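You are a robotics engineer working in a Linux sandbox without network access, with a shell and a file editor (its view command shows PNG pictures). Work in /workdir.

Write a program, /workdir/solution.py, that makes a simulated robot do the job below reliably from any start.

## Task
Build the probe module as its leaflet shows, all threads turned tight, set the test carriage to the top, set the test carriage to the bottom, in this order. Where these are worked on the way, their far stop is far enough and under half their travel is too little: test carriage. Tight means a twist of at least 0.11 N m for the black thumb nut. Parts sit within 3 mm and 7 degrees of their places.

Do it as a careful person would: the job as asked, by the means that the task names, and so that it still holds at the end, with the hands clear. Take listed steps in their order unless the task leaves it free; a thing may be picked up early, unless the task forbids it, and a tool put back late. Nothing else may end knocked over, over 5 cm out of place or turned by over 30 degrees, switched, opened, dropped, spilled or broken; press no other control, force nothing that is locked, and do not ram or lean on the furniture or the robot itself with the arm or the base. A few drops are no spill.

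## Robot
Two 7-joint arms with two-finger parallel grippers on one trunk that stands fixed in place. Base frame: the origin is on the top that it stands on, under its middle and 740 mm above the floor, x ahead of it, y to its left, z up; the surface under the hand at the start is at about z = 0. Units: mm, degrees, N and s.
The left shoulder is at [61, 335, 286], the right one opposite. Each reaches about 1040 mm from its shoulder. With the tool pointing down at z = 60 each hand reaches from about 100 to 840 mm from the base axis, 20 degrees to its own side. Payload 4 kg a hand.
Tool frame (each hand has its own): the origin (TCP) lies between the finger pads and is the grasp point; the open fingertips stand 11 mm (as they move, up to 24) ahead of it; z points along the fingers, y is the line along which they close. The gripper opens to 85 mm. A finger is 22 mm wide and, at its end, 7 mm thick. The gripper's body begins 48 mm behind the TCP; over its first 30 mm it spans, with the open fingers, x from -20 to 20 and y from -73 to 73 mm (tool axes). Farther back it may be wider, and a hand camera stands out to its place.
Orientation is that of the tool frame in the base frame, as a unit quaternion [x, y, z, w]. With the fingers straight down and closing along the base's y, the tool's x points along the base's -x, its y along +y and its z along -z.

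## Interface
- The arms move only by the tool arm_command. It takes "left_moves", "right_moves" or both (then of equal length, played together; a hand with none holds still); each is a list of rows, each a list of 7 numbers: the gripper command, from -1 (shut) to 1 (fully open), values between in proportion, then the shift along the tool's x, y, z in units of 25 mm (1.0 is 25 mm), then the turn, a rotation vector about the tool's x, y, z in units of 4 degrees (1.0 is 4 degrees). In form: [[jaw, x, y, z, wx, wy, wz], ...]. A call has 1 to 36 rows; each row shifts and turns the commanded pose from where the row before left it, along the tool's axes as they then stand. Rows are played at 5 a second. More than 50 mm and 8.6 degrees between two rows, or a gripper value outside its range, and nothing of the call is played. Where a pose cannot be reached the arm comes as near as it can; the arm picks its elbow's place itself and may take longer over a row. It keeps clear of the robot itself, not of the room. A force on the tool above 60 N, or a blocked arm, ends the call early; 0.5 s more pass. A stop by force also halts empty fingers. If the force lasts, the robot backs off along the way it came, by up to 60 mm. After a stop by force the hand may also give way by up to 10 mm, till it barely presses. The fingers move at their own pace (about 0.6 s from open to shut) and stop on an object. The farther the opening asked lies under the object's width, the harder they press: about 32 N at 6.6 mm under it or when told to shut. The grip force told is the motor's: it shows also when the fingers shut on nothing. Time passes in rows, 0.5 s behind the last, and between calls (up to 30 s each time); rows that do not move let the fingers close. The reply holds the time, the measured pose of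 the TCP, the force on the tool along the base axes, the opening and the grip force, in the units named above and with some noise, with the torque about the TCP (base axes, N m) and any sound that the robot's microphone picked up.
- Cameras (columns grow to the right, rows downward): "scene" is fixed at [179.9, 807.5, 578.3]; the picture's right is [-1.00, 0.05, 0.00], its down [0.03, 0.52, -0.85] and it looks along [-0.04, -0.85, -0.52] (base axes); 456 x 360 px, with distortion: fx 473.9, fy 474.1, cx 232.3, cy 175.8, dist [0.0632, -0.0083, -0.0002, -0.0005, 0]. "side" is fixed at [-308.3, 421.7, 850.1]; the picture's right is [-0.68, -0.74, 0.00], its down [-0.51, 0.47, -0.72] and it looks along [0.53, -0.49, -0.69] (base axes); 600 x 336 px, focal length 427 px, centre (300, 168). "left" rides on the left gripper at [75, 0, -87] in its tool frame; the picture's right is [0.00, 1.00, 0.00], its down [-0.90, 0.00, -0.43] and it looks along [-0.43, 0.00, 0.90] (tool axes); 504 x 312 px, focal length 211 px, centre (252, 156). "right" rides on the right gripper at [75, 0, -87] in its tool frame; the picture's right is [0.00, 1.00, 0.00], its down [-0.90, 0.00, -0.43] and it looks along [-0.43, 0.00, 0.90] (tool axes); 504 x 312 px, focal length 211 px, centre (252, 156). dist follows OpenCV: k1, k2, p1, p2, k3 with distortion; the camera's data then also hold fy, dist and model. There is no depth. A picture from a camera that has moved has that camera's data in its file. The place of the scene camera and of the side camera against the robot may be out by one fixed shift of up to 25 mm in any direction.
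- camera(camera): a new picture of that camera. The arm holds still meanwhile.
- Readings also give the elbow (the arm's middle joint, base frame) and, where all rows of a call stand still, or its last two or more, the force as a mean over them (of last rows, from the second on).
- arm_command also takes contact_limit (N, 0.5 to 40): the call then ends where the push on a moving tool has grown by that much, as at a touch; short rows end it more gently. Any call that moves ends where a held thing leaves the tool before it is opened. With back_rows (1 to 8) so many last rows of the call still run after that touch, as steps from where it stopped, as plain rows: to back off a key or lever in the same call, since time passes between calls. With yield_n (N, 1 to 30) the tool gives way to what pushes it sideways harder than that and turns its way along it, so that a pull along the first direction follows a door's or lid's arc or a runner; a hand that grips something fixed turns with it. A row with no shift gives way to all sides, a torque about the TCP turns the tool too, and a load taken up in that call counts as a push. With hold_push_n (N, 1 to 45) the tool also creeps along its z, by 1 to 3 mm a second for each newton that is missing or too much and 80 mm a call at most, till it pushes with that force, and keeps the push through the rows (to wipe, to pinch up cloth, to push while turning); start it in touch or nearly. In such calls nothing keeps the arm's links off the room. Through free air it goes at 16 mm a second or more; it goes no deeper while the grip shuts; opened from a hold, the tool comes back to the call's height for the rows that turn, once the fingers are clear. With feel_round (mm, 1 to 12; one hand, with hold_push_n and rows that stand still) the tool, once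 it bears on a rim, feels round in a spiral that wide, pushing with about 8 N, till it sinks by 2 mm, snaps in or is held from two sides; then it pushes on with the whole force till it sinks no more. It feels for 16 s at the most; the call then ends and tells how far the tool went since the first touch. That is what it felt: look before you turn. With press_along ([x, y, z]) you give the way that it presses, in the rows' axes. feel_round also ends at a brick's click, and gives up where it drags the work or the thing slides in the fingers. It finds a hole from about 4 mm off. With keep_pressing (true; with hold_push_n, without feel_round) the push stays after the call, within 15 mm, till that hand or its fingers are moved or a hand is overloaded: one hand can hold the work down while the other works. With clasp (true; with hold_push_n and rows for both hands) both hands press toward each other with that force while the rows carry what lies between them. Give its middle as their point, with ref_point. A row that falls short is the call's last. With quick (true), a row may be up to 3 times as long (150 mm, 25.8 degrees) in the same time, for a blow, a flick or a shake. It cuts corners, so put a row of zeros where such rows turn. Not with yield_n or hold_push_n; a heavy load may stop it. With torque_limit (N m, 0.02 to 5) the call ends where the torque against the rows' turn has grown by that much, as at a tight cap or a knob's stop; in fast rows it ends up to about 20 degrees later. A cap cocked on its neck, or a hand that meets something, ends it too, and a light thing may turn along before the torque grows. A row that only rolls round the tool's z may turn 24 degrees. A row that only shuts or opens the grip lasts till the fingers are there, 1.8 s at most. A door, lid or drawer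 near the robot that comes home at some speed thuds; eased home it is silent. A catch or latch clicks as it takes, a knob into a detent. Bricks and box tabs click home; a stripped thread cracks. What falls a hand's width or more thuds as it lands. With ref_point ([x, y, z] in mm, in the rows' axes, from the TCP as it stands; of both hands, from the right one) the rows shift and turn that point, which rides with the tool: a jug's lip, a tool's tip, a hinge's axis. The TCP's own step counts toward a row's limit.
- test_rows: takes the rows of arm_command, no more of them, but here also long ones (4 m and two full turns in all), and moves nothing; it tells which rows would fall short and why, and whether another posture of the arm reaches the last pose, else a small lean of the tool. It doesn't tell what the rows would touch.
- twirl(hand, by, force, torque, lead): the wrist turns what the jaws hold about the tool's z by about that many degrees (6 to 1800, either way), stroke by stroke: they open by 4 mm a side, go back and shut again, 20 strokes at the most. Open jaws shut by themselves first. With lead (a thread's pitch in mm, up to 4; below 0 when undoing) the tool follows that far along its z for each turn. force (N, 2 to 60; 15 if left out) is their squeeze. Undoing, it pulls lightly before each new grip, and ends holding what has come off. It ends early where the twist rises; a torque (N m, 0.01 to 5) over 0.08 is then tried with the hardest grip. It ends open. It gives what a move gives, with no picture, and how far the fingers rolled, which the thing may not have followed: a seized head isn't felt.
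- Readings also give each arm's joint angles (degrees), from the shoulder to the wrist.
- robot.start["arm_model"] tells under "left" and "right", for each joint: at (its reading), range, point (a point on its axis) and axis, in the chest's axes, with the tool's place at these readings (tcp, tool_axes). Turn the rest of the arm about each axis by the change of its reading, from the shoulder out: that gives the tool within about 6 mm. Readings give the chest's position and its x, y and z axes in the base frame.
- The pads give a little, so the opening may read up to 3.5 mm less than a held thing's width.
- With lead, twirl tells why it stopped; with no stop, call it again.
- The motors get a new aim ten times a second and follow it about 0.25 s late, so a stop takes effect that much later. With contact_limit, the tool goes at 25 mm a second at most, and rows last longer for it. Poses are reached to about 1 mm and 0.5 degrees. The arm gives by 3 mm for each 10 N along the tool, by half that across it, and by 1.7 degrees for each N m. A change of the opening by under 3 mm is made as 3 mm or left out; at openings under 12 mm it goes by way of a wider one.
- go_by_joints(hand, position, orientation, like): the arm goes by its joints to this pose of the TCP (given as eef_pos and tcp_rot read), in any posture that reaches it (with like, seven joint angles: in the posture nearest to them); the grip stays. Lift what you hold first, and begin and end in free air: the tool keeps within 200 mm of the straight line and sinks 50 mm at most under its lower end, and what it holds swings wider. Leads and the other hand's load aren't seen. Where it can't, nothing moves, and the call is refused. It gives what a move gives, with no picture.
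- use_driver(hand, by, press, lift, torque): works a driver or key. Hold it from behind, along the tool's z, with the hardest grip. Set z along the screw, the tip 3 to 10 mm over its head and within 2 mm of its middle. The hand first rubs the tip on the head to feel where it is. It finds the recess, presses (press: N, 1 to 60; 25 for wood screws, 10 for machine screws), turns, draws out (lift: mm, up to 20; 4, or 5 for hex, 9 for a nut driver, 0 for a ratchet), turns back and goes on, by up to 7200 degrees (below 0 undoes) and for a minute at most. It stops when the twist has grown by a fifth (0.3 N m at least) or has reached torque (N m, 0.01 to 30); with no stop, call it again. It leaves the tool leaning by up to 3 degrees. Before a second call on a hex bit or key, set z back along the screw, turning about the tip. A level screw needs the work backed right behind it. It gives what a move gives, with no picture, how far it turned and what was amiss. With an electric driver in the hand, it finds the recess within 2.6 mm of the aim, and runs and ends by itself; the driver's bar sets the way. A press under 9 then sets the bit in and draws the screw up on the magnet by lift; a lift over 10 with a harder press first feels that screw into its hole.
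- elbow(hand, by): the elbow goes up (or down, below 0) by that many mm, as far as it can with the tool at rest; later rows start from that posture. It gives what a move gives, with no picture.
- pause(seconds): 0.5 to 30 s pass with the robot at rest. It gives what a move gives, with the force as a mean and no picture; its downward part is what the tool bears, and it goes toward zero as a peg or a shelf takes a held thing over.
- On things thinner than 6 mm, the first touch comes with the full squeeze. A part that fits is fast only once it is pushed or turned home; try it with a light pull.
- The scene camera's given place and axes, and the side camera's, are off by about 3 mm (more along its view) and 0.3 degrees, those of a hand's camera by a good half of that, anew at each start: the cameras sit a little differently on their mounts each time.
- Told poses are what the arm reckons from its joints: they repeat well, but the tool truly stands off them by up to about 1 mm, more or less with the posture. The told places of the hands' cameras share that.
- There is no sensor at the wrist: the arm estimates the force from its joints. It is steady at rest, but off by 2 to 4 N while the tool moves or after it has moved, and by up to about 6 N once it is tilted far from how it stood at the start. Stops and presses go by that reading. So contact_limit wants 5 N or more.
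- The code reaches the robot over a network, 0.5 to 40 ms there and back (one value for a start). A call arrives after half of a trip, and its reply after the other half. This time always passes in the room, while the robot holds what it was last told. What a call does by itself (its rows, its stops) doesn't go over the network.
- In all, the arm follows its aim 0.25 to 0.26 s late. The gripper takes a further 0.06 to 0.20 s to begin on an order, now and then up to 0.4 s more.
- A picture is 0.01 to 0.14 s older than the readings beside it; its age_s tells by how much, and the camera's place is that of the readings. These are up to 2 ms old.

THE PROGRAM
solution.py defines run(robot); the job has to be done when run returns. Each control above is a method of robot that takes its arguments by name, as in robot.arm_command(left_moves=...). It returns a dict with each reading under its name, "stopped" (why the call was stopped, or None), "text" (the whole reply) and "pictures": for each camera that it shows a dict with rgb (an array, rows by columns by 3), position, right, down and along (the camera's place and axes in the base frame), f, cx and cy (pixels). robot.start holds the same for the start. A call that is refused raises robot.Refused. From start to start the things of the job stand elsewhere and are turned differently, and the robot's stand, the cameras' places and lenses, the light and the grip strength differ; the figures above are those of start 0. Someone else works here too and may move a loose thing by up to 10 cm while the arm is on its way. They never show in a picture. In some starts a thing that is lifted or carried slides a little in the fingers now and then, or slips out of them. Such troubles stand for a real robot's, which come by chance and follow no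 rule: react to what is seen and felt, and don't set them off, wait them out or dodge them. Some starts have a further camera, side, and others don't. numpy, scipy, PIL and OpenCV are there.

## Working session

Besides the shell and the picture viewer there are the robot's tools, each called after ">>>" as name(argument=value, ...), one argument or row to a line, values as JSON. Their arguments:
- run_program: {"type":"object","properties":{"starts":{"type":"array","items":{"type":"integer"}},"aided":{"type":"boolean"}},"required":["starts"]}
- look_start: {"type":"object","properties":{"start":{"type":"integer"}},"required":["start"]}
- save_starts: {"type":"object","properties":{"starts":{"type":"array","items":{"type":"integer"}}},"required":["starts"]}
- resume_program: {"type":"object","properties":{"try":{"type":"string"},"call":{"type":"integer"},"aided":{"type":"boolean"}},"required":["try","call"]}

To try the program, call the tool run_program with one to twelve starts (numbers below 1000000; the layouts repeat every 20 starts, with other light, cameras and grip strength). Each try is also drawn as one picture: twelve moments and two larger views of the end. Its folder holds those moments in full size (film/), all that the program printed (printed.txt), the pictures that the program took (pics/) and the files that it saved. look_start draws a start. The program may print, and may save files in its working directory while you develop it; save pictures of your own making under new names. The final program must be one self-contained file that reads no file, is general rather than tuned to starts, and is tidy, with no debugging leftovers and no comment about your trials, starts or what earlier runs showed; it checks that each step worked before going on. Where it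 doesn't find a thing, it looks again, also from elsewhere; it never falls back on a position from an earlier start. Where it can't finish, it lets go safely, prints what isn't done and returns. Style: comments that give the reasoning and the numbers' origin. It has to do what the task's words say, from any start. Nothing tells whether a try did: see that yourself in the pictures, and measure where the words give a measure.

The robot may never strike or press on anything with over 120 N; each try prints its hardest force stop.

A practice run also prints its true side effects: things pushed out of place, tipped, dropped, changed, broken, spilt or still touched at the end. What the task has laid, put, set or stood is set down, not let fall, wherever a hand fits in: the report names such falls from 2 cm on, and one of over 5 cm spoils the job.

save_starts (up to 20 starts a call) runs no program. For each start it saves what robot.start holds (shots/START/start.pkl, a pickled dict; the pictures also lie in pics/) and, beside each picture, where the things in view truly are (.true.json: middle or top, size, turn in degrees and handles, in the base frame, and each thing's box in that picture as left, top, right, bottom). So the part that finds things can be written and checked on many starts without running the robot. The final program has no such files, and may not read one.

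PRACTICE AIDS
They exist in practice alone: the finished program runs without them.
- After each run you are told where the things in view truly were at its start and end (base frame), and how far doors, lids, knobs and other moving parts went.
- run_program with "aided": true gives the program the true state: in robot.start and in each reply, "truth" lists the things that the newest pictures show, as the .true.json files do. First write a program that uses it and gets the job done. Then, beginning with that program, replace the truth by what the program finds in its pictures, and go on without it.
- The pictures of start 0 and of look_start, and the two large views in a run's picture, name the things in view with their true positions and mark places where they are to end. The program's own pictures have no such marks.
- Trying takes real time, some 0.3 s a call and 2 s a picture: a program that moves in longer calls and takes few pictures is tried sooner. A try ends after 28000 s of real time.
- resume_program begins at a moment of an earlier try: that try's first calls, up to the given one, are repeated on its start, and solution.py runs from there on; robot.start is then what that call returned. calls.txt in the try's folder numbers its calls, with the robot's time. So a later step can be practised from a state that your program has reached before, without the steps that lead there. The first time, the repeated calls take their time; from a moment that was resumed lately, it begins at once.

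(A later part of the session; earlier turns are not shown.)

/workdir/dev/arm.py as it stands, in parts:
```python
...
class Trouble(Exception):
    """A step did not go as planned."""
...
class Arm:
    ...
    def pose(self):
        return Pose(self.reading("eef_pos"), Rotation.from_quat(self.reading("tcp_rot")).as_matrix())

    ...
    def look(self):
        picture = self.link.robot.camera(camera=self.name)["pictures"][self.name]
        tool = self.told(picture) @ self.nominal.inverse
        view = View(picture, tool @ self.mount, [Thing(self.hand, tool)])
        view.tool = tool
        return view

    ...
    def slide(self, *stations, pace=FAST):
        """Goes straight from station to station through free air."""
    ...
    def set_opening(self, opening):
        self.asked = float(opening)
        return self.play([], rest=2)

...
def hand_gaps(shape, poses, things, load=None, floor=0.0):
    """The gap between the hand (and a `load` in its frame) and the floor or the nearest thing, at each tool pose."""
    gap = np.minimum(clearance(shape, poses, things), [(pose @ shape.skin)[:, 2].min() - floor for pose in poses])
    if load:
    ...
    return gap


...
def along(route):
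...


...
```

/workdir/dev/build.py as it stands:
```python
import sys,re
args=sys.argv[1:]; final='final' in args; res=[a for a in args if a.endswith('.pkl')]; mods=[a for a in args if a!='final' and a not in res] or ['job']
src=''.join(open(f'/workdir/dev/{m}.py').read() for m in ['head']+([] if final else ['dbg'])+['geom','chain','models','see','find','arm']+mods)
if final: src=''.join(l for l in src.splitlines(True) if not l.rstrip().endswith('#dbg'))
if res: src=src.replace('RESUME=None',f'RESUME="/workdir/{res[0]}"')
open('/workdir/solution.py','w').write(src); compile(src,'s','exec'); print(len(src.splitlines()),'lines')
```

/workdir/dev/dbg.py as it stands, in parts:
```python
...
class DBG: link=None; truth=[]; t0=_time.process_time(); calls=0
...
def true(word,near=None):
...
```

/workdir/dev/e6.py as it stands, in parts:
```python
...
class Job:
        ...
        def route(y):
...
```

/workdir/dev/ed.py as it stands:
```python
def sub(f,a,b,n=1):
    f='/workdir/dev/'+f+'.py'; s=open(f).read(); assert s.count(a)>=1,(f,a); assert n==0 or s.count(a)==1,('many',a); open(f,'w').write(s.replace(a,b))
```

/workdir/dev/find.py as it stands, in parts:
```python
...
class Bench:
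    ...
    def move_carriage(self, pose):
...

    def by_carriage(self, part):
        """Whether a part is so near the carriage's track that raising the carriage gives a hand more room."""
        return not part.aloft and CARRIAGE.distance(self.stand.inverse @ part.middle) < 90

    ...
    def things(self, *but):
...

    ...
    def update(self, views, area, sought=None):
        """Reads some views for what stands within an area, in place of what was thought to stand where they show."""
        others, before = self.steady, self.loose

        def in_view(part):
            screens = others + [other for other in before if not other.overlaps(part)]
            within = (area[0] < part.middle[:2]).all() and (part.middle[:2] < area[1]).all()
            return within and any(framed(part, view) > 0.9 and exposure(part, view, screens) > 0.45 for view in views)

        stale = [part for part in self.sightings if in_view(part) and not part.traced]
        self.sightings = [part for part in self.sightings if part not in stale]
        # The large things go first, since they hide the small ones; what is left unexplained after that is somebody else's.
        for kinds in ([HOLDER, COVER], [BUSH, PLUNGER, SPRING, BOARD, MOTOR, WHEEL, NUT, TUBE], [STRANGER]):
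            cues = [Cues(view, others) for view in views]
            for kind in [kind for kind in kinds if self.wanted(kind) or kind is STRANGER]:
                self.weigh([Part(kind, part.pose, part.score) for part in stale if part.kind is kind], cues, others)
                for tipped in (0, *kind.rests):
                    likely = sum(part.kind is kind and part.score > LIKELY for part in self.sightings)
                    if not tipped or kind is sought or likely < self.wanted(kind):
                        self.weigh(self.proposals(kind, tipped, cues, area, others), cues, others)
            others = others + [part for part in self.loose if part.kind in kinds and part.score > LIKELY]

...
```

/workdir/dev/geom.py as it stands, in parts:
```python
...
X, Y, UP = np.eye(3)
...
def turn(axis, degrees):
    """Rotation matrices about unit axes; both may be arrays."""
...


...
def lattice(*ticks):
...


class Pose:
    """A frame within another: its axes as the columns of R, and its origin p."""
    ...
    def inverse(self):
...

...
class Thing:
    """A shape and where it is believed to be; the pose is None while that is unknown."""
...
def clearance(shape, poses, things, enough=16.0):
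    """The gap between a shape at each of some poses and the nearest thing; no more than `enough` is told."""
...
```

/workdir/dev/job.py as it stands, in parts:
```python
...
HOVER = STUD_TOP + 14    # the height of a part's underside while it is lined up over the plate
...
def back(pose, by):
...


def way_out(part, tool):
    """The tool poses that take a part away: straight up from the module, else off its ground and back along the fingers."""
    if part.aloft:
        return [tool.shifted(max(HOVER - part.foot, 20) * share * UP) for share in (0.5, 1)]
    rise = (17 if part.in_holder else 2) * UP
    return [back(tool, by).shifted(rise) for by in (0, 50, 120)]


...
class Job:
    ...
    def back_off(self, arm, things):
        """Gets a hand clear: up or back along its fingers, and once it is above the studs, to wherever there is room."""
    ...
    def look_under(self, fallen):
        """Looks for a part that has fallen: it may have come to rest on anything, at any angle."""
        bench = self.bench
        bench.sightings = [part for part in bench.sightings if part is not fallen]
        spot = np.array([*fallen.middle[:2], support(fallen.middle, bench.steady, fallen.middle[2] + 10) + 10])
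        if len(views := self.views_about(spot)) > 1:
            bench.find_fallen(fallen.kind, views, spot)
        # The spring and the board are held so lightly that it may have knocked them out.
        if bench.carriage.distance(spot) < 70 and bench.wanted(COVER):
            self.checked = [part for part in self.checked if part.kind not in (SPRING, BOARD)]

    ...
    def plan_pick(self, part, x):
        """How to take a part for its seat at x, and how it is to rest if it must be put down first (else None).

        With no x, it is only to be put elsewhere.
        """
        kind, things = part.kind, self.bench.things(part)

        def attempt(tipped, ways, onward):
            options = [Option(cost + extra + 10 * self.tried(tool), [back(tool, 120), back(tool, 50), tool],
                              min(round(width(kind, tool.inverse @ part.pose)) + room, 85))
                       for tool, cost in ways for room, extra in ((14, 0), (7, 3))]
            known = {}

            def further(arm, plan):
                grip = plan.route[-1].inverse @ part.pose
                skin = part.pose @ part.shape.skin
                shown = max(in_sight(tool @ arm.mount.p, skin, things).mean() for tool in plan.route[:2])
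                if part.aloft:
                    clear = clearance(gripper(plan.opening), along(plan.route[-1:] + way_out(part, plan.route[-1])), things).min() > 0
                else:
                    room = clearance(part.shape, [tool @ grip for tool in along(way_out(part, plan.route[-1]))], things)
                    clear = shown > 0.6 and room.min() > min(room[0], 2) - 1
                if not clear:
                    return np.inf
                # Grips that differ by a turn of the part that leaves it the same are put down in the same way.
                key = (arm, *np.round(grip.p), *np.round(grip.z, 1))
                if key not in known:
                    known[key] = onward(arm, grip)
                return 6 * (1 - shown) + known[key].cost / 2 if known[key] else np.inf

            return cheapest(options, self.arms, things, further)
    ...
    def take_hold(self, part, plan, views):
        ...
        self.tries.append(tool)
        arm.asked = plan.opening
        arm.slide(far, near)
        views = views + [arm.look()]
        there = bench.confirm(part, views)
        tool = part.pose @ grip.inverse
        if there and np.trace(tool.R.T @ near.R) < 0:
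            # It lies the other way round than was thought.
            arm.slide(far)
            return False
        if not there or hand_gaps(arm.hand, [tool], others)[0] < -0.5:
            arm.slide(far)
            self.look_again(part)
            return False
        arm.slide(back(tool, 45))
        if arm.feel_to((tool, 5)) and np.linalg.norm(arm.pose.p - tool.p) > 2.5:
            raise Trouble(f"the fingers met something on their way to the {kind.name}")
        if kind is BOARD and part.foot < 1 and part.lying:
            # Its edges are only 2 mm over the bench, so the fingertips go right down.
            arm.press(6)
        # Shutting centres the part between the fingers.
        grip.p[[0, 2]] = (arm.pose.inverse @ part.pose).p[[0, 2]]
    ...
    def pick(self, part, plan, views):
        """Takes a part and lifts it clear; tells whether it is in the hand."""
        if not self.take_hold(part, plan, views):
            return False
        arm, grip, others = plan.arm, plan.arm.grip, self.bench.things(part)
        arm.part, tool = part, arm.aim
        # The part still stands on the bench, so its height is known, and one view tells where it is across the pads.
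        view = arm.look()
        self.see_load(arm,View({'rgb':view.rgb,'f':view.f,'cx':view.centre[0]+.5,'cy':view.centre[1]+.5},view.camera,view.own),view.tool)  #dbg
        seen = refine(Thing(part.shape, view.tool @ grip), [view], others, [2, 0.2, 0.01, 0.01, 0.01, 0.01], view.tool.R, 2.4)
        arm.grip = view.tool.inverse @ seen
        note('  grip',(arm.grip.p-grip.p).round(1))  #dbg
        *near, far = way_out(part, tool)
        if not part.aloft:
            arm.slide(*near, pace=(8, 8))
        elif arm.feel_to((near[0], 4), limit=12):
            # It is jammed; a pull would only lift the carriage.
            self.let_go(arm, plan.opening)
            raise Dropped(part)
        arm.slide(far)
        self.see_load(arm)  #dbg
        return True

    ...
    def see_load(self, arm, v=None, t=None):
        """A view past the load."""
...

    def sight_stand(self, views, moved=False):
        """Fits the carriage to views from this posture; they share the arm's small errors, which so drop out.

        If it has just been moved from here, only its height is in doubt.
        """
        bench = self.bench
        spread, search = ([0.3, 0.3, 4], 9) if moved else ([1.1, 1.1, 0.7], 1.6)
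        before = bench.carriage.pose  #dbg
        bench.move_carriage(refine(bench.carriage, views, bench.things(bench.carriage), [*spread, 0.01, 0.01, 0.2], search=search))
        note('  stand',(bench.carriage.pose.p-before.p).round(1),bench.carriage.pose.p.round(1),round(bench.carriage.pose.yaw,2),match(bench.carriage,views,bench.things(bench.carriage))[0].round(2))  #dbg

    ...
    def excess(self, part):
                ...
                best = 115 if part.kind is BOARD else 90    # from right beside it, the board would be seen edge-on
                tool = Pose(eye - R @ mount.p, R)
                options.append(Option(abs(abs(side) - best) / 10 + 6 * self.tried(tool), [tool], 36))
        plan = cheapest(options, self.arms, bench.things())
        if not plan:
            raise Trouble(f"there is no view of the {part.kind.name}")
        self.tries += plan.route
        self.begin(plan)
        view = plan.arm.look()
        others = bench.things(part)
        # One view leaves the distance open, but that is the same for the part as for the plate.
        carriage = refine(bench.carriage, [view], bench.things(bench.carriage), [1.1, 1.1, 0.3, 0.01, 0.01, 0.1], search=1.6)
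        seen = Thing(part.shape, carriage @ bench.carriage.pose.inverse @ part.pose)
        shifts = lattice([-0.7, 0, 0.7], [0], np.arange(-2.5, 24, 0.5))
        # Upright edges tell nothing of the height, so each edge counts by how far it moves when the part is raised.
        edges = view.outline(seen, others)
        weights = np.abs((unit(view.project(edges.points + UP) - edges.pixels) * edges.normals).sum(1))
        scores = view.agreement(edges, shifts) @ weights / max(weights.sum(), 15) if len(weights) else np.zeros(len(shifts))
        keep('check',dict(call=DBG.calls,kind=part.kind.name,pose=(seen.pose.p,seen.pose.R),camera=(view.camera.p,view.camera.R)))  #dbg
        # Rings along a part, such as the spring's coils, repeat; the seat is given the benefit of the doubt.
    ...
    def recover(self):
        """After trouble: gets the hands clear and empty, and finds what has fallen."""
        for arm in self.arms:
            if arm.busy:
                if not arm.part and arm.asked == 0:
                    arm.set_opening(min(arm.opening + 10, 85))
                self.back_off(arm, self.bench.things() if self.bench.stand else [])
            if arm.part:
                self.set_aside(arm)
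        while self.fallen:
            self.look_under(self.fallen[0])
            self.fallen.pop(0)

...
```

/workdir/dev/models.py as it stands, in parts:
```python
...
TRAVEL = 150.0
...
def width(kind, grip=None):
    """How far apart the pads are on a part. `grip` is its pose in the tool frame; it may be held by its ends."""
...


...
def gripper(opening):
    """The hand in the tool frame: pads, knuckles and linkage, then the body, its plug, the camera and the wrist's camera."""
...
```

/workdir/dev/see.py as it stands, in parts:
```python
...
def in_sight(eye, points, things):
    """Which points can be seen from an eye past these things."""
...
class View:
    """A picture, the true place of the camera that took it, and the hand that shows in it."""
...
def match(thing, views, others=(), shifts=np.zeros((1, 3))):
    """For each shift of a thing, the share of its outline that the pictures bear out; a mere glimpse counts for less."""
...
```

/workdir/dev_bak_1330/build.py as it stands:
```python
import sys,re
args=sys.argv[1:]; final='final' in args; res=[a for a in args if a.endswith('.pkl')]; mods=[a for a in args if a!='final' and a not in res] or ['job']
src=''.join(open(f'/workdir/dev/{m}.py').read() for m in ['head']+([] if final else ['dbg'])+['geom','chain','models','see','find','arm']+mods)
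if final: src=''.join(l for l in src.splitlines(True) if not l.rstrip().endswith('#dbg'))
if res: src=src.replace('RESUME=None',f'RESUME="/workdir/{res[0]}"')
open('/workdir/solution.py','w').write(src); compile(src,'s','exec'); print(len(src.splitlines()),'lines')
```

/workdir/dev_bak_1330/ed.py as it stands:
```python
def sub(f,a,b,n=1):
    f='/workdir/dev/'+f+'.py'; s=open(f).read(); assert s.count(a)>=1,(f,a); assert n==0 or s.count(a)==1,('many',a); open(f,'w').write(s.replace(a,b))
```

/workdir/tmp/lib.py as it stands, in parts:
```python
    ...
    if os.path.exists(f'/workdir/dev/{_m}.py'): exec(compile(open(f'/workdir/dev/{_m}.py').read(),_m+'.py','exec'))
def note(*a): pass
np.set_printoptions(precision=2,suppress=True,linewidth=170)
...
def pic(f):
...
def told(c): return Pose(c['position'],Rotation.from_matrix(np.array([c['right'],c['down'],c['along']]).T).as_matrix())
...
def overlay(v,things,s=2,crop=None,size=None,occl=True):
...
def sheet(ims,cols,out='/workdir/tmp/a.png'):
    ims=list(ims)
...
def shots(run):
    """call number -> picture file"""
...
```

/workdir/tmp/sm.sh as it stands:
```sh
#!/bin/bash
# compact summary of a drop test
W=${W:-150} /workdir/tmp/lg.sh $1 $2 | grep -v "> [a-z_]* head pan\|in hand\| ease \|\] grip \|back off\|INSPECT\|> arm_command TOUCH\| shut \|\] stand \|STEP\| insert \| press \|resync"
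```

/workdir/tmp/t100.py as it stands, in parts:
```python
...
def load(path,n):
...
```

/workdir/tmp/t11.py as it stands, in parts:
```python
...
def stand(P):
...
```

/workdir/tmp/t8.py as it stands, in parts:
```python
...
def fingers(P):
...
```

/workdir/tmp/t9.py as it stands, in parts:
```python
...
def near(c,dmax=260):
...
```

```bash
cd /workdir && sed -n 1,166p dev/models.py; cd tmp; cat > t103.py <<'EOF'
from t100 import *
import lib
P=lib.shots('043_start55'); print({k:v[-13:] for k,v in P.items() if 95<k<112})
job=load('/workdir/runs/043_start55/state_95.pkl',15); b=job.bench
def V(c,o):
    f=P[c]; a=job.arms['right' in f]; p=lib.pic(f); tool=a.told(p)@a.nominal.inverse
    v=S.View(p,tool@a.mount,[S.Thing(S.gripper(o),tool)]); v.tool=tool; return v
ims=[]
for c,o in zip([c for c in P if 97<c<112],(32,32,18,18,18)):
    v=V(c,o); print(c,(b.stand.inverse@v.tool.p).round(1),round(v.tool.yaw),[S.clearance(S.gripper(w),[v.tool],[b.carriage]).round(1) for w in(32,28,24,20,18)])
    ims.append(lib.overlay(v,[b.carriage]+v.own,s=2,occl=False))
lib.sheet([S.cv2.resize(i,None,fx=.75,fy=.75,interpolation=S.cv2.INTER_AREA) for i in ims[:4]],2)
EOF
python t103.py
```

```text
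# ----------------------------------------------------------------------------- what there is
# All sizes were measured on the things themselves, in close pictures from the hand cameras.

# The test stand's frame has its origin on the bench under the middle of the carriage's plate, x toward the column.
PLATE, STUD_TOP, STUD_X = 55.0, 132.0, 49.0
HOLE_X, SLOT_X, POCKET_X = -24.4, -3.2, 21.0
HANDLE = np.array([84.0, -58.0, 51.0])
TRAVEL = 150.0
NEXT_DOOR = 280.0    # from this y on, beyond a line of tape, lies somebody else's kit

CARRIAGE = Shape([
    box(-64, 64, -31, 31, 45, PLATE),
    box(SLOT_X - 4.1, SLOT_X + 4.1, -21.2, 21.2, PLATE, 64, well=(1.3, 18.4)),
    box(POCKET_X - 17.4, POCKET_X + 17.4, -17.4, 17.4, PLATE, 61.5, well=(14.4, 14.4)),
    rod(3.1, PLATE, STUD_TOP, at=(-STUD_X, 0)),
    rod(3.1, PLATE, STUD_TOP, at=(STUD_X, 0)),
    box(64, 112.4, -20.3, 20.3, 45, 54),
    box(112.4, 133.7, -39.5, 39.5, 45, 103, "black"),
    rod(7.7, 33.8, 77.3, "red", at=HANDLE[[0, 2]], axes=turn(X, 90)),
], 2.5, marks=[ring(7.15, PLATE, 1.5, (HOLE_X, 0))])

COLUMN = Shape([
    box(95.5, 170, -60, 60, 0, 9.6, "black"),
    box(141, 158, -25, 25, 9.6, 275, "black"),
    box(112.4, 163.5, -42, 42, 275, 283.5, "black"),
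    rod(5, 9.6, 275, at=(125, 28)),
    rod(5, 9.6, 275, at=(125, -28)),
], 4)

STAND = Shape(CARRIAGE.solids + COLUMN.solids, 4)

# The stand is bolted to its bench, which fills a corner of the room.
WALLS = Shape([box(-700, 600, -700, -500, 0, 1200), box(388, 600, -700, 900, 0, 1200)], 400)

# A card that leans back by 30 degrees from its foot.
LEAFLET = Shape([box(0, 2, -210, 210, 0, 306, "paper", axes=turn(Y, 30))], 8)

# What the robot itself has on the bench, in the base frame: the mast with its bracket, and the arms' feet.
# A foot's radius is 56 mm, but the robot refuses to come as near to it as that.
MAST = Shape([rod(54, 0, 70), box(-80, 72, -54, 54, 70, 104), box(-300, 10, -35, 35, 104, 900)], 15)
ARM_FOOT = Shape([rod(68, -290, 55)], 15)

# A part's frame has its origin in the middle of its underside and is turned as the stand's is once it is in place.
# The fingers close along its y axis, on the first solid of its shape.
#   period: the turn that leaves it the same (0 for a round one)
#   rests: the other ways it can lie on the bench, as degrees by which it is tipped about its y axis
#   low: how far down the fingertips may go, so that they stay clear of the plate when it is home
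#   seat, mouth: the height of its origin when home, and when it first meets what takes it
#   push: the force that brings it home, in N
Kind = namedtuple("Kind", "name shape period rests low seat mouth push", defaults=[(), 0, 0, 0, 0])

BUSH = Kind("guide bush", Shape([rod(10.8, 10, 20, "brass", bore=4.4), rod(6.7, 0, 10, "brass")]),
            0, (90, 180), 12, PLATE - 10, PLATE, 15)
PLUNGER = Kind("plunger", Shape([rod(8.8, 34.3, 44.3, "red"), rod(3.9, 0, 34.3), rod(3.4, 44.3, 56)]),
               0, (84,), 36, PLATE - 24.3, PLATE + 10, 6)
SPRING = Kind("spring", Shape([rod(6.1, 0, 34, "blue")], 1.0, mesh=6),
              0, (90,), 10, PLATE + 20, PLATE + 32, 5)
BOARD = Kind("sensor board", Shape([box(-0.8, 0.8, -18, 18, 0, 40, "green"), box(-2.3, 2.3, -6, 6, 19, 31, "black")],
                                   coats=[box(-1, 1, -18, 18, 0, 7, "brass")]),
             180, (90,), 19, PLATE, 64, 15)
MOTOR = Kind("motor", Shape([box(-13.4, 13.4, -13.4, 13.4, 5.5, 24, "black"), box(-13.6, 13.6, -13.6, 13.6, 24, 30, "steel"),
                             box(-13.6, 13.6, -13.6, 13.6, 0, 5.5), rod(2.5, 30, 42)]),
             90, (90,), 13, PLATE, 61.5, 12)
# From nearby, a boss and four screws show on the motor's top.
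MOTOR_IN_DETAIL = Shape(MOTOR.shape.solids, marks=[ring(7.5, 30, 1.5)] + [
    ring(1.7, 30, 1.5, at) for at in lattice([-10.3, 10.3], [-10.3, 10.3])])
WHEEL = Kind("encoder wheel", Shape([rod(10.5, 0, 11.5, "yellow", bore=2.7)]),
             0, (90,), 2.5, PLATE + 33, PLATE + 42, 28)
# A tube is as grey as the bench, so its dark bore is made much of.
TUBE = Kind("spacer tube", Shape([rod(7.45, 0, 58, "steel", bore=3.75), rod(3.75, 58, 58.02, "dark")]),
            0, (90,), 34, PLATE, STUD_TOP, 6)
COVER = Kind("cover", Shape([box(-62, 62, -28, 28, 0, 60.7, "white")], 2.5, [ring(3.7, 60.7, 1, (x, 0)) for x in (-STUD_X, STUD_X)]),
             180, (), 38, PLATE, STUD_TOP - 58, 8)
# A nut slides 10 mm down its stud before the thread takes; turning then brings it onto the cover.
NUT = Kind("thumb nut", Shape([rod(9.7, 4, 14, "black", bore=3.2), rod(6, 0, 4, "black")]),
           0, (90, 180), 3, STUD_TOP - 10, STUD_TOP, 5)
NUT_TIGHT, THREAD_PITCH = PLATE + 60.7, 1.0

# The wooden holder's frame is that of the sensor board that stands in it.
HOLDER = Kind("holder", Shape([
    box(-96, -60, -18, 18, 0, 24, "wood"),
    box(-60, -7.7, -18, 18, 0, 5.3, "wood"),
    box(-7.7, 7.7, -25, 25, 0, 14, "wood", well=(2.4, 19.9)),
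], 2.5, marks=[ring(4.9, 24, 1.5, (-78, 0))]), 360, (), 5)

# Whatever else stands about, such as the small modules of the kit next door.
STRANGER = Kind("other thing", Shape([rod(14, 0, 28, "odd")], 3), 0)

# The leaflet's steps 2 to 10: each part, and how far along the plate it goes.
STEPS = [(BUSH, HOLE_X), (PLUNGER, HOLE_X), (SPRING, HOLE_X), (BOARD, SLOT_X), (MOTOR, POCKET_X), (WHEEL, POCKET_X),
         (TUBE, STUD_X), (TUBE, -STUD_X), (COVER, 0.0), (NUT, STUD_X), (NUT, -STUD_X)]


def width(kind, grip=None):
    """How far apart the pads are on a part. `grip` is its pose in the tool frame; it may be held by its ends."""
    if grip and abs(grip.z[1]) > 0.9:
        return np.ptp(kind.shape.skin[:, 2])
    return 2 * kind.shape.solids[0].half[1]


def resting(kind, tipped=0):
    """The pose of a part that rests on the bench at the origin, tipped by so many degrees."""
    pose = Pose(R=turn(Y, float(tipped)))
    middle = pose @ kind.shape.middle
    return pose.shifted([-middle[0] * bool(tipped), 0, -(pose @ kind.shape.skin)[:, 2].min()])


class Part(Thing):
    """A part, or a sighting of one with its score.

    A traced one was put there by hand or found after a fall, so it is not mistaken for a look-alike later.
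    One that has come to rest at an odd angle or height keeps the views that it was found in.
    """

    def __init__(self, kind, pose, score=0.0, traced=False):
        super().__init__(kind.shape, pose)
        self.kind, self.score, self.traced, self.views = kind, score, traced, []

    @property
    def leeway(self):
        # A lying plunger may rest on its head alone or on its rod too.
        return [2, 4, 4] if self.views or self.aloft else [0.7, 2, 2] if self.kind is PLUNGER and self.lying else super().leeway

    @property
    def lying(self):
        return 20 < self.pose.tilt < 160

    @property
    def in_holder(self):
        return self.kind is BOARD and not self.lying and self.foot < 3

    @property
    def top(self):
        return self.pose @ (self.shape.skin[:, 2].max() * UP)

    def overlaps(self, other):
        """Whether the two cannot both be there."""
        apart = np.linalg.norm(self.middle - other.middle)
        if apart < 10 or np.linalg.norm(self.pose @ self.shape.centre[0] - other.pose @ other.shape.centre[0]) < 10:
            return True
        if apart < 70 and STRANGER in (self.kind, other.kind) and (self.lying or other.lying):
            return clearance(self.shape, [self.pose], [other])[0] < 0
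        return apart < 70 and min(self.distance(other.middle), other.distance(self.middle)) < 3


def fingertip(opening):
    """How far the fingertips stand ahead of the TCP: the fingers swing on links of 57.5 mm."""
    return np.sqrt(57.5 ** 2 - (opening / 2 - 5.7) ** 2) - 33


@lru_cache(None)
def gripper(opening):
    """The hand in the tool frame: pads, knuckles and linkage, then the body, its plug, the camera and the wrist's camera."""
    h, t = opening / 2, fingertip(opening)
    solids = []
    for side in (1, -1):
        solids += [box(-11, 11, side * h, side * (h + 7), t - 37.5, t),
                   box(-9, 9, side * (h + 7), side * (h + 13), t - 40, t - 15),
                   box(-20, 20, side * (h + 1), side * (h + 16), -60, t - 37),
                   box(-14, 14, side * (h + 16), side * (h + 32), -70, t - 42)]
    wide = max(63, h + 32)
    solids += [box(-20, 20, -wide, wide, -100, -48), rod(38, -190, -100), box(-55, -30, -17, 17, -116, -80),
               box(65, 98, -12, 12, -112, -80), box(38, 65, -8, 8, -126, -98), box(38, 81, -45, 45, -163, -135)]
    return Shape(solids, 6)

{98: '117_right.png', 100: '119_right.png', 104: '123_right.png', 108: '128_right.png'}
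98 [-61.7  42.2 180.5] -59 [array([16.]), array([16.]), array([16.]), array([16.]), array([16.])]
100 [-62.   41.9 110.7] -61 [array([16.]), array([16.]), array([16.]), array([16.]), array([16.])]
104 [-63.5  41.   60.8] -61 [array([7.2]), array([5.4]), array([3.7]), array([1.9]), array([1.1])]
108 [-63.1  41.1 181.8] -62 [array([16.]), array([16.]), array([16.]), array([16.]), array([16.])]
```

View /workdir/tmp/a.png

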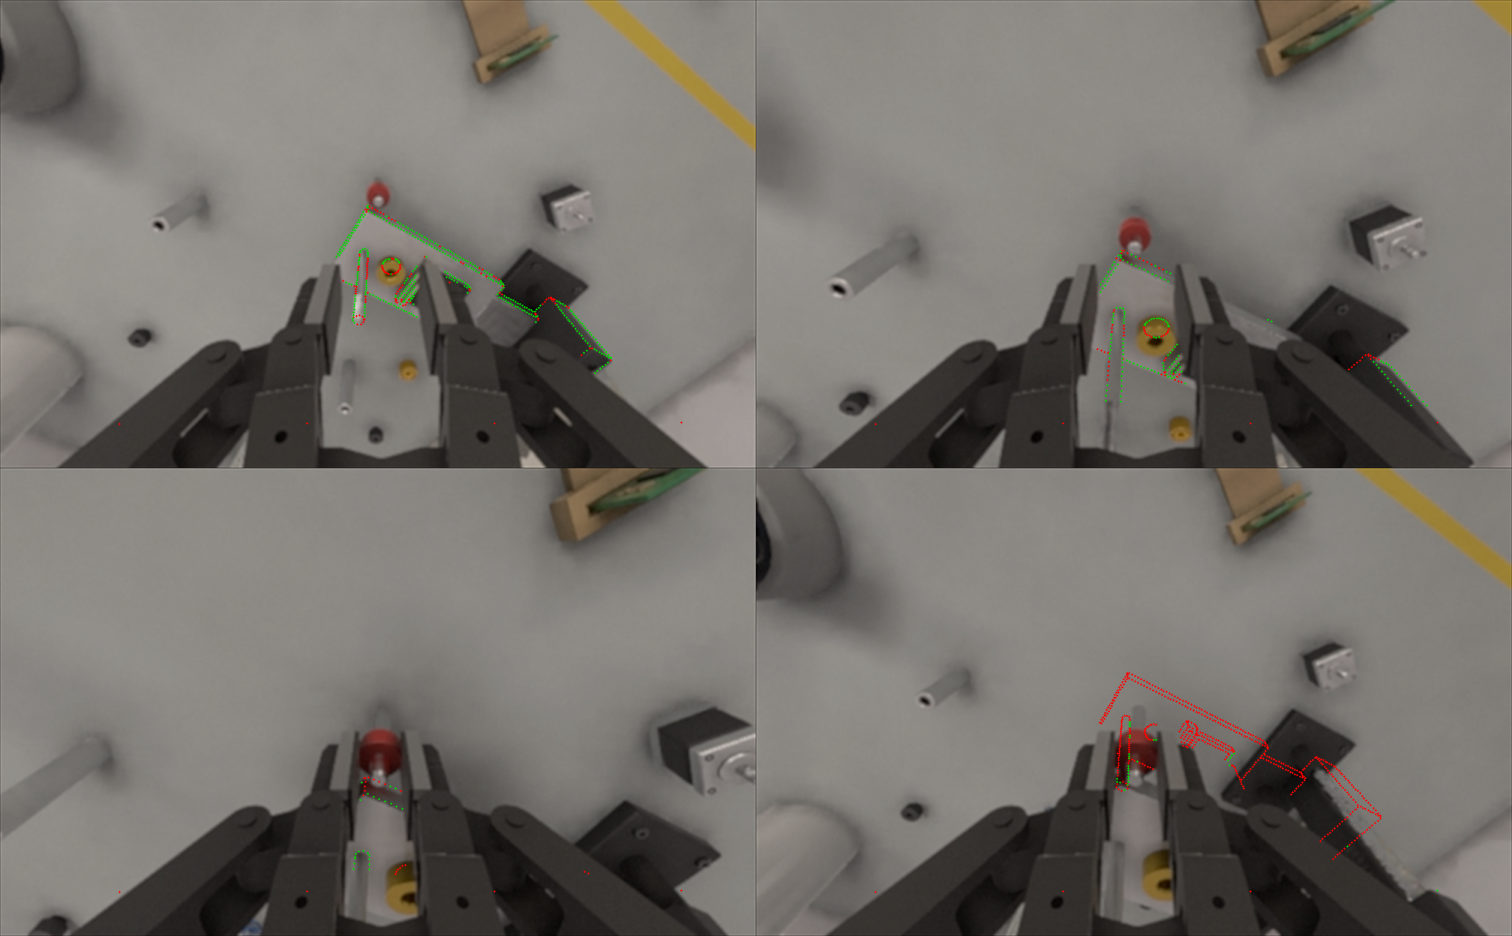

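```bash
cd /workdir && grep -h "  stand " runs/04[23]_start{62,63,59}/log.txt | sed 's/.*\] \[\([^]]*\)\].*/\1/' | awk '{print $3}' | sort -n | uniq -c | tr '\n' ';'; cat > /tmp/e.py <<'EOF'
from ed import sub
sub('job', '''def way_out(part, tool):
    """The tool poses that take a part away: straight up from the module, else off its ground and back along the fingers."""
    if part.aloft:
        return [tool.shifted(max(HOVER - part.foot, 20) * share * UP) for share in (0.5, 1)]
    rise = (17 if part.in_holder else 2) * UP
    return [back(tool, by).shifted(rise) for by in (0, 50, 120)]
''', '''def way_out(part, tool, things):
    """The tool poses that take a part away, and the least gap that it and the shut hand have on the way.

    From the module that is straight up; else it is off the ground and back along the fingers. What passes the plate
    closely may hook it and lift the carriage, so the part is first drawn aside if that gives more room.
    """
    load = Thing(part.shape, tool.inverse @ part.pose)
    hand = gripper(round(width(part.kind, load.pose)))
    if part.aloft:
        way = [tool.shifted(max(HOVER - part.foot, 20) * share * UP) for share in (0.5, 1)]
        return way, clearance(hand, along([tool] + way), things).min()
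    lifted, best = tool.shifted((17 if part.in_holder else 2) * UP), (None, -np.inf)
    for aside in (np.zeros(3), *(8 * turn(UP, np.arange(0, 360.0, 45)) @ X)):
        way = [back(lifted, by).shifted(aside) for by in (0, 50, 120)]
        gap = hand_gaps(hand, along(way), things, load, -np.inf).min()
        if gap > best[1] + 0.5:
            best = [lifted] * aside.any().item() + way, gap
        if gap > 5:
            break
    return best
''')
sub('job', '''                grip = plan.route[-1].inverse @ part.pose
                skin = part.pose @ part.shape.skin
                shown = max(in_sight(tool @ arm.mount.p, skin, things).mean() for tool in plan.route[:2])
                if part.aloft:
                    clear = clearance(gripper(plan.opening), along(plan.route[-1:] + way_out(part, plan.route[-1])), things).min() > 0
                else:
                    room = clearance(part.shape, [tool @ grip for tool in along(way_out(part, plan.route[-1]))], things)
                    clear = shown > 0.6 and room.min() > min(room[0], 2) - 1
                if not clear:
                    return np.inf
''', '''                grip = plan.route[-1].inverse @ part.pose
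                shown = max(in_sight(tool @ arm.mount.p, part.pose @ part.shape.skin, things).mean() for tool in plan.route[:2])
                shut = clearance(gripper(round(width(kind, grip))), plan.route[-1:], things)[0]
                if shut < 0 or shown < 0.6 and not part.aloft or (gap := way_out(part, plan.route[-1], things)[1]) < least_gap:
                    return np.inf
''')
sub('job', '''                return 6 * (1 - shown) + known[key].cost / 2 if known[key] else np.inf
''', '''                return 6 * (1 - shown) + 2 * max(3 - shut, 0) + 3 * max(3 - gap, 0) + known[key].cost / 2 if known[key] else np.inf
''')
sub('job', '''        kind, things = part.kind, self.bench.things(part)

        def attempt(''', '''        kind, things = part.kind, self.bench.things(part)
        # A part that touches something may go on brushing it.
        least_gap = 0 if part.aloft else min(clearance(part.shape, [part.pose.shifted(2 * UP)], things)[0], 2) - 1

        def attempt(''')
sub('job', '''        *near, far = way_out(part, tool)
''', '''        *near, far = way_out(part, tool, others)[0]
        note('  way out',len(near),(far.p-tool.p).round(),round(way_out(part, tool, others)[1],1))  #dbg
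''')
sub('job', '''        arm.slide(far)
        self.see_load(arm)  #dbg
        return True
''', '''        arm.slide(far)
        if not (part.aloft or self.bench.by_carriage(part)): self.see_load(arm)  #dbg
        if part.aloft or self.bench.by_carriage(part):
            self.mind_carriage([self.see_load(arm)])
        return True
''')
sub('job', '''    def sight_stand(self, views, moved=False):
''', '''    def mind_carriage(self, views):
        if self.bench.follow_carriage(views):
            raise Trouble("the carriage has been shifted")

    def sight_stand(self, views, moved=False):
''')
sub('job', '''        bench = self.bench
        spread, search =''', '''        bench = self.bench
        self.mind_carriage(views)
        spread, search =''')
sub('job', '''        view = plan.arm.look()
        others = bench.things(part)
''', '''        view = plan.arm.look()
        bench.follow_carriage([view])
        others = bench.things(part)
''')
sub('job', '''                    arm.set_opening(min(arm.opening + 10, 85))
                self.back_off(arm, self.bench.things() if self.bench.stand else [])
''', '''                    arm.set_opening(min(arm.opening + 10, 85))
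                if self.bench.stand:
                    self.bench.follow_carriage([arm.look()])
                self.back_off(arm, self.bench.things() if self.bench.stand else [])
''')
sub('find', '''    def by_carriage(self, part):
''', '''    def follow_carriage(self, views):
        """The carriage runs so lightly that it may be lifted unawares. Takes its height from views that clearly show another."""
        before = self.carriage.pose

        def fit_about(height, leeway):
            shifts = lattice([-1.5, 0, 1.5], [-1.5, 0, 1.5], leeway)
            self.move_carriage(Pose([*before.p[:2], height], before.R))
            scores = match(self.carriage, views, self.fixed + self.seated, shifts)
            return scores.max(), height + shifts[scores.argmax(), 2]

        # Seen at its true height, it scores 0.5 or more.
        held = fit_about(before.p[2], [-2, 0, 2])[0]
        score, height = max(fit_about(height, np.arange(-4, 5, 2)) for height in np.arange(4, TRAVEL, 10)) if held < 0.4 else (0, 0)
        shifted = score > max(0.45, 1.6 * held)
        DBG.follow=(held,score,height)  #dbg
        if shifted: note('FOLLOW',round(held,2),round(score,2),height,true('carriage'))  #dbg
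        self.move_carriage(Pose([*before.p[:2], height], before.R) if shifted else before)
        return shifted

    def by_carriage(self, part):
''')
sub('find', '''        others, before = self.steady, self.loose

        def in_view''', '''        self.follow_carriage(views)
        others, before = self.steady, self.loose

        def in_view''')
EOF
cd dev && PYTHONPATH=. python /tmp/e.py && cd .. && python dev/build.py && sed -i 's/^def note(\*a): pass/def note(*a): pass\nclass DBG: pass/' tmp/lib.py && cd tmp && cat > t104.py <<'EOF'
import sys; runs=sys.argv[1:]
from t100 import *
import lib,glob,re,time
S.cv2.setNumThreads(1)
for run in runs:
    d='/workdir/runs/'+run; P=lib.shots(run); n=int(run.split('start')[1])%20
    states=sorted(int(f.split('_')[-1][:-4]) for f in glob.glob(d+'/state_*.pkl'))
    moves=[(int(m[1]),float(m[2])) for m in re.finditer(r'#(\d+)\]   moved ([-\d.]+)',open(d+'/log.txt').read())]
    out=[];cur=None;t0=time.time();near=[]
    for c,f in P.items():
        if c<states[0]: continue
        s=max(x for x in states if x<=c)
        if s!=cur: job=load(f'{d}/state_{s}.pkl',n); b=job.bench; cur=s; z0=b.raised
        h=[h for k,h in moves if s<=k<=c]; b.move_carriage(b.carriage.pose.shifted(((h[-1] if h else z0)-b.raised)*S.UP))
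        a=job.arms['right' in f]; p=lib.pic(f); tool=a.told(p)@a.nominal.inverse
        v=S.View(p,tool@a.mount,[S.Thing(S.gripper(30),tool)])
        r=b.follow_carriage([v]); F=S.DBG.follow
        if r: out.append((c,*np.round(F,2).tolist()))
        elif F[1]>.3 and F[1]>1.3*F[0]: near.append((c,*np.round(F,2).tolist()))
    print(run,len(P),'%.0fs'%(time.time()-t0),'SHIFTED',out,'near',near,flush=True)
EOF
export OMP_NUM_THREADS=1 OPENBLAS_NUM_THREADS=1; (python t104.py 043_start55 042_start62 > /tmp/o1 & python t104.py 042_start63 043_start59 > /tmp/o2; wait; cat /tmp/o1 /tmp/o2)
```

```text
      1 -1.5;      3 -1.3;      3 -0.8;      1 -0.7;      2 -0.6;      2 -0.5;      3 -0.3;      3 -0.2;      6 -0.1;      2 0.1;      4 0.2;      5 0.3;      6 0.4;      3 0.5;      3 0.6;      1 0.7;      1 0.9;      1 1.;      1 2.5;      1 63.3;      1 63.4;      2 64.9;      1 65.2;      1 65.3;2504 lines
043_start55 40 1s SHIFTED [(135, 0.03, 0.6, 132.0), (145, 0.03, 0.57, 84.0), (154, 0.06, 0.58, 86.0), (163, 0.08, 0.58, 84.0), (169, -0.07, 0.61, 86.0)] near [(108, 0.01, 0.39, 114.0), (156, 0.09, 0.36, 60.0)]
042_start62 139 4s SHIFTED [] near [(478, 0.12, 0.36, 142.0)]
042_start63 105 3s SHIFTED [] near [(333, 0.18, 0.39, 142.0)]
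043_start59 147 4s SHIFTED [] near [(79, 0.0, 0.32, 56.0), (86, 0.36, 0.46, 66.0), (506, 0.13, 0.38, 138.0)]
```

```bash
cd /workdir && cat > /tmp/e.py <<'EOF'
from ed import sub
sub('find', '''        # Seen at its true height, it scores 0.5 or more.
''', '''        # At its true height it scores about 0.6, or 0.4 if half hidden; no other height does 0.3 better by chance.
''')
sub('find', '''score > max(0.45, 1.6 * held)''', '''score > max(0.35, held + 0.3)''')
EOF
cd dev && PYTHONPATH=. python /tmp/e.py && cd .. && python dev/build.py && W=170 tmp/sm.sh 43 59 | grep "TROUBLE\|REFUSED\|FOUND\|HOLDER\|CLEAR\|CARRIAGE\|ASIDE\|moved\|none\|nudge\|feel\|truth"; cd tmp; export OMP_NUM_THREADS=1 OPENBLAS_NUM_THREADS=1; (python plans.py 0 1 2 3 4 5 6 7 8 9 > /tmp/o1 & python plans.py 10 11 12 13 14 15 16 17 18 19 > /tmp/o2; wait; cat /tmp/o1 /tmp/o2 | cut -c1-200)
```

```text
2504 lines
148#50] PLAN guide bush [388.3 35.3 10. ] 0 0 0.66 none [([389, 36, 10], 0, -15.0)]
155#53] PLAN guide bush [388. 35.1 10. ] 0 0 0.74 none [([389, 36, 10], 0, -15.0)]
155#53] CARRIAGE (65,) left 90 20 [84. -63.3 65.5] 24 3.1 [52. 48. 0. 62. 12. 86. 35.]
173#64] moved 65.7 65.7 [0. -1.1 0.9] 16.0
173#65] truth [([415, 53, 129], None, None, 65.5)]
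176#70] truth [([415, 53, 129], None, None, 65.5)]
198#86] ASIDE [341. -33. 37.] 60 45 [73. 53. 0. 76. 31. 86. 35.]
200#89] ASIDE [341. -33. 37.] 60 45 [73. 53. 0. 76. 31. 86. 35.]
210#95] CARRIAGE (0,) left 90 20 [84. -63.3 65.5] 24 3.1 [52. 45. 0. 56. 12. 95. 37.]
225#105] moved 0.0 -0.4 [-2.3 2.2 10.3] 16.0
225#106] truth [([415, 53, 63], None, None, -0.0)]
229#111] truth [([415, 53, 63], None, None, 0.0)]
262#132] nudge [0.2 -0.1 9.9] [-0.2 -1.6 6. ]
275#133] feel [3.2 0.6 3.7] [-0.7 -0.6 1. ]
283#136] feel [3.6 1.2 3. ] [0.5 -0.7 0.1]
345#185] nudge [1.5 -0.9 42.2] [1.3 -0.1 7.6]
348#186] feel [2.9 -0.5 35.4] [0.5 -1.6 2.2]
360#189] feel [-1.8 0.7 -2.1] [-0.5 -1. 1. ]
436#247] nudge [-0.3 -0.7 9.1] [-2.5 0.9 6.5]
453#248] feel [-0.7 -0.6 8.7] [5.1 2.2 8.5]
468#251] feel [0.6 0.9 0.2] [0.9 -1. 2.4]
545#310] TROUBLE the motor could not be taken
665#400] TROUBLE the spacer tube fell
692#417] FOUND spacer tube [-185.2 -237.1 7.8] 90 -2 0.57 foot 0.3 level 1 next 0.53 [159.8 -181.7 7.8] [([160, -181, 8], 90, 89.0)]
781#453] TROUBLE there is no clear way for the right arm
1073#630] nudge [0.3 -0.8 10.6] [-2.1 -1.6 7.2]
1078#631] feel [-2.5 1. -0.3] [1.3 -1.2 1.9]
1217#683] CARRIAGE (150, 0) left 90 10 [84. -67.7 66.2] 32 3.3 [48. 40. 0. 74. 7. 73. 39.]
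1235#693] moved 150.0 150.0 [0.6 -5.5 -13.3] 16.0
1235#694] truth [([415, 53, 213], None, None, 150.0)]
1244#696] moved 0.0 -0.2 [-3.1 -1. 10.5] 16.0
1244#697] truth [([415, 53, 63], None, None, -0.0)]
1249#702] truth [([415, 53, 63], None, None, 0.2)]
0 thumb nut [60. 31.  7.] left yaw 80 lean 45 open 26 cost 22.2 tipped 0 5s
lying 1 {'name': 'red probe plunger', 'centre': [418.0, 224.0, 8.0], 'size': [18.0, 18.0, 56.0], 'yaw': 24.0, 'tilt': 86, 'foot_top_z': [-6.0, 23.0], 'box': [338, 65, 365, 83]}
1 plunger [ 73. 169.   8.] left yaw 180 lean 19 open 32 cost 16.2 tipped 0 1s
1 motor [-212. -292.   21.] left yaw -135 lean 15 open 41 cost 14.4 tipped None 0s
1 spacer tube [-249.  -66.   29.] right yaw -171 lean 15 open 29 cost 12.9 tipped None 6s
2 motor [-30. -39.  21.] left yaw 74 lean 25 open 41 cost 26.5 tipped 0 2s
2 encoder wheel [-114.   -9.    6.] right yaw 9 lean 0 open 35 cost 10.5 tipped None 6s
3 sensor board [13. 50. 20.] NONE | raised: NONE 0s 0s
3 thumb nut [-64. -42.   7.] left yaw 49 lean 30 open 33 cost 14.0 tipped None 5s
5 encoder wheel [-43.   5.   6.] NONE | raised: left yaw 58 lean 60 open 35 cost 21.9 tipped 0 4s 2s
5 spacer tube [ 69. -52.  29.] NONE | raised: left yaw 53 lean 45 open 29 cost 19.0 tipped 0 10s 7s
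8 spring [-40.  41.  17.] left yaw 87 lean 15 open 26 cost 15.0 tipped None 5s
12 thumb nut [-10. -16.   7.] right yaw -90 lean 65 open 33 cost 34.8 tipped 0 5s
13 spring [ 51. -25.  17.] NONE | raised: left yaw -116 lean 45 open 26 cost 22.5 tipped 0 5s 6s
13 sensor board [-54.  67.  20.] left yaw 19 lean 15 open 43 cost 20.0 tipped None 4s
13 encoder wheel [-0. 48.  6.] right yaw -80 lean 30 open 35 cost 16.7 tipped None 3s
13 spacer tube [-184. -259.   29.] left yaw -93 lean 30 open 29 cost 14.1 tipped None 2s
13 thumb nut [-67. -72.   7.] left yaw 23 lean 15 open 33 cost 10.4 tipped None 6s
15 guide bush [-74. -13.  10.] right yaw -178 lean 15 open 36 cost 32.7 tipped None 1s
16 guide bush [-244.  162.   10.] right yaw 74 lean 15 open 36 cost 16.3 tipped None 1s
17 plunger [-104.  162.   34.] right yaw 48 lean 0 open 32 cost 9.6 tipped None 6s
17 encoder wheel [45. -1.  6.] NONE | raised: left yaw 91 lean 55 open 35 cost 22.0 tipped 0 3s 2s
19 guide bush [ 44. -19.  10.] NONE | raised: left yaw 75 lean 45 open 36 cost 20.0 tipped 0 4s 3s
```

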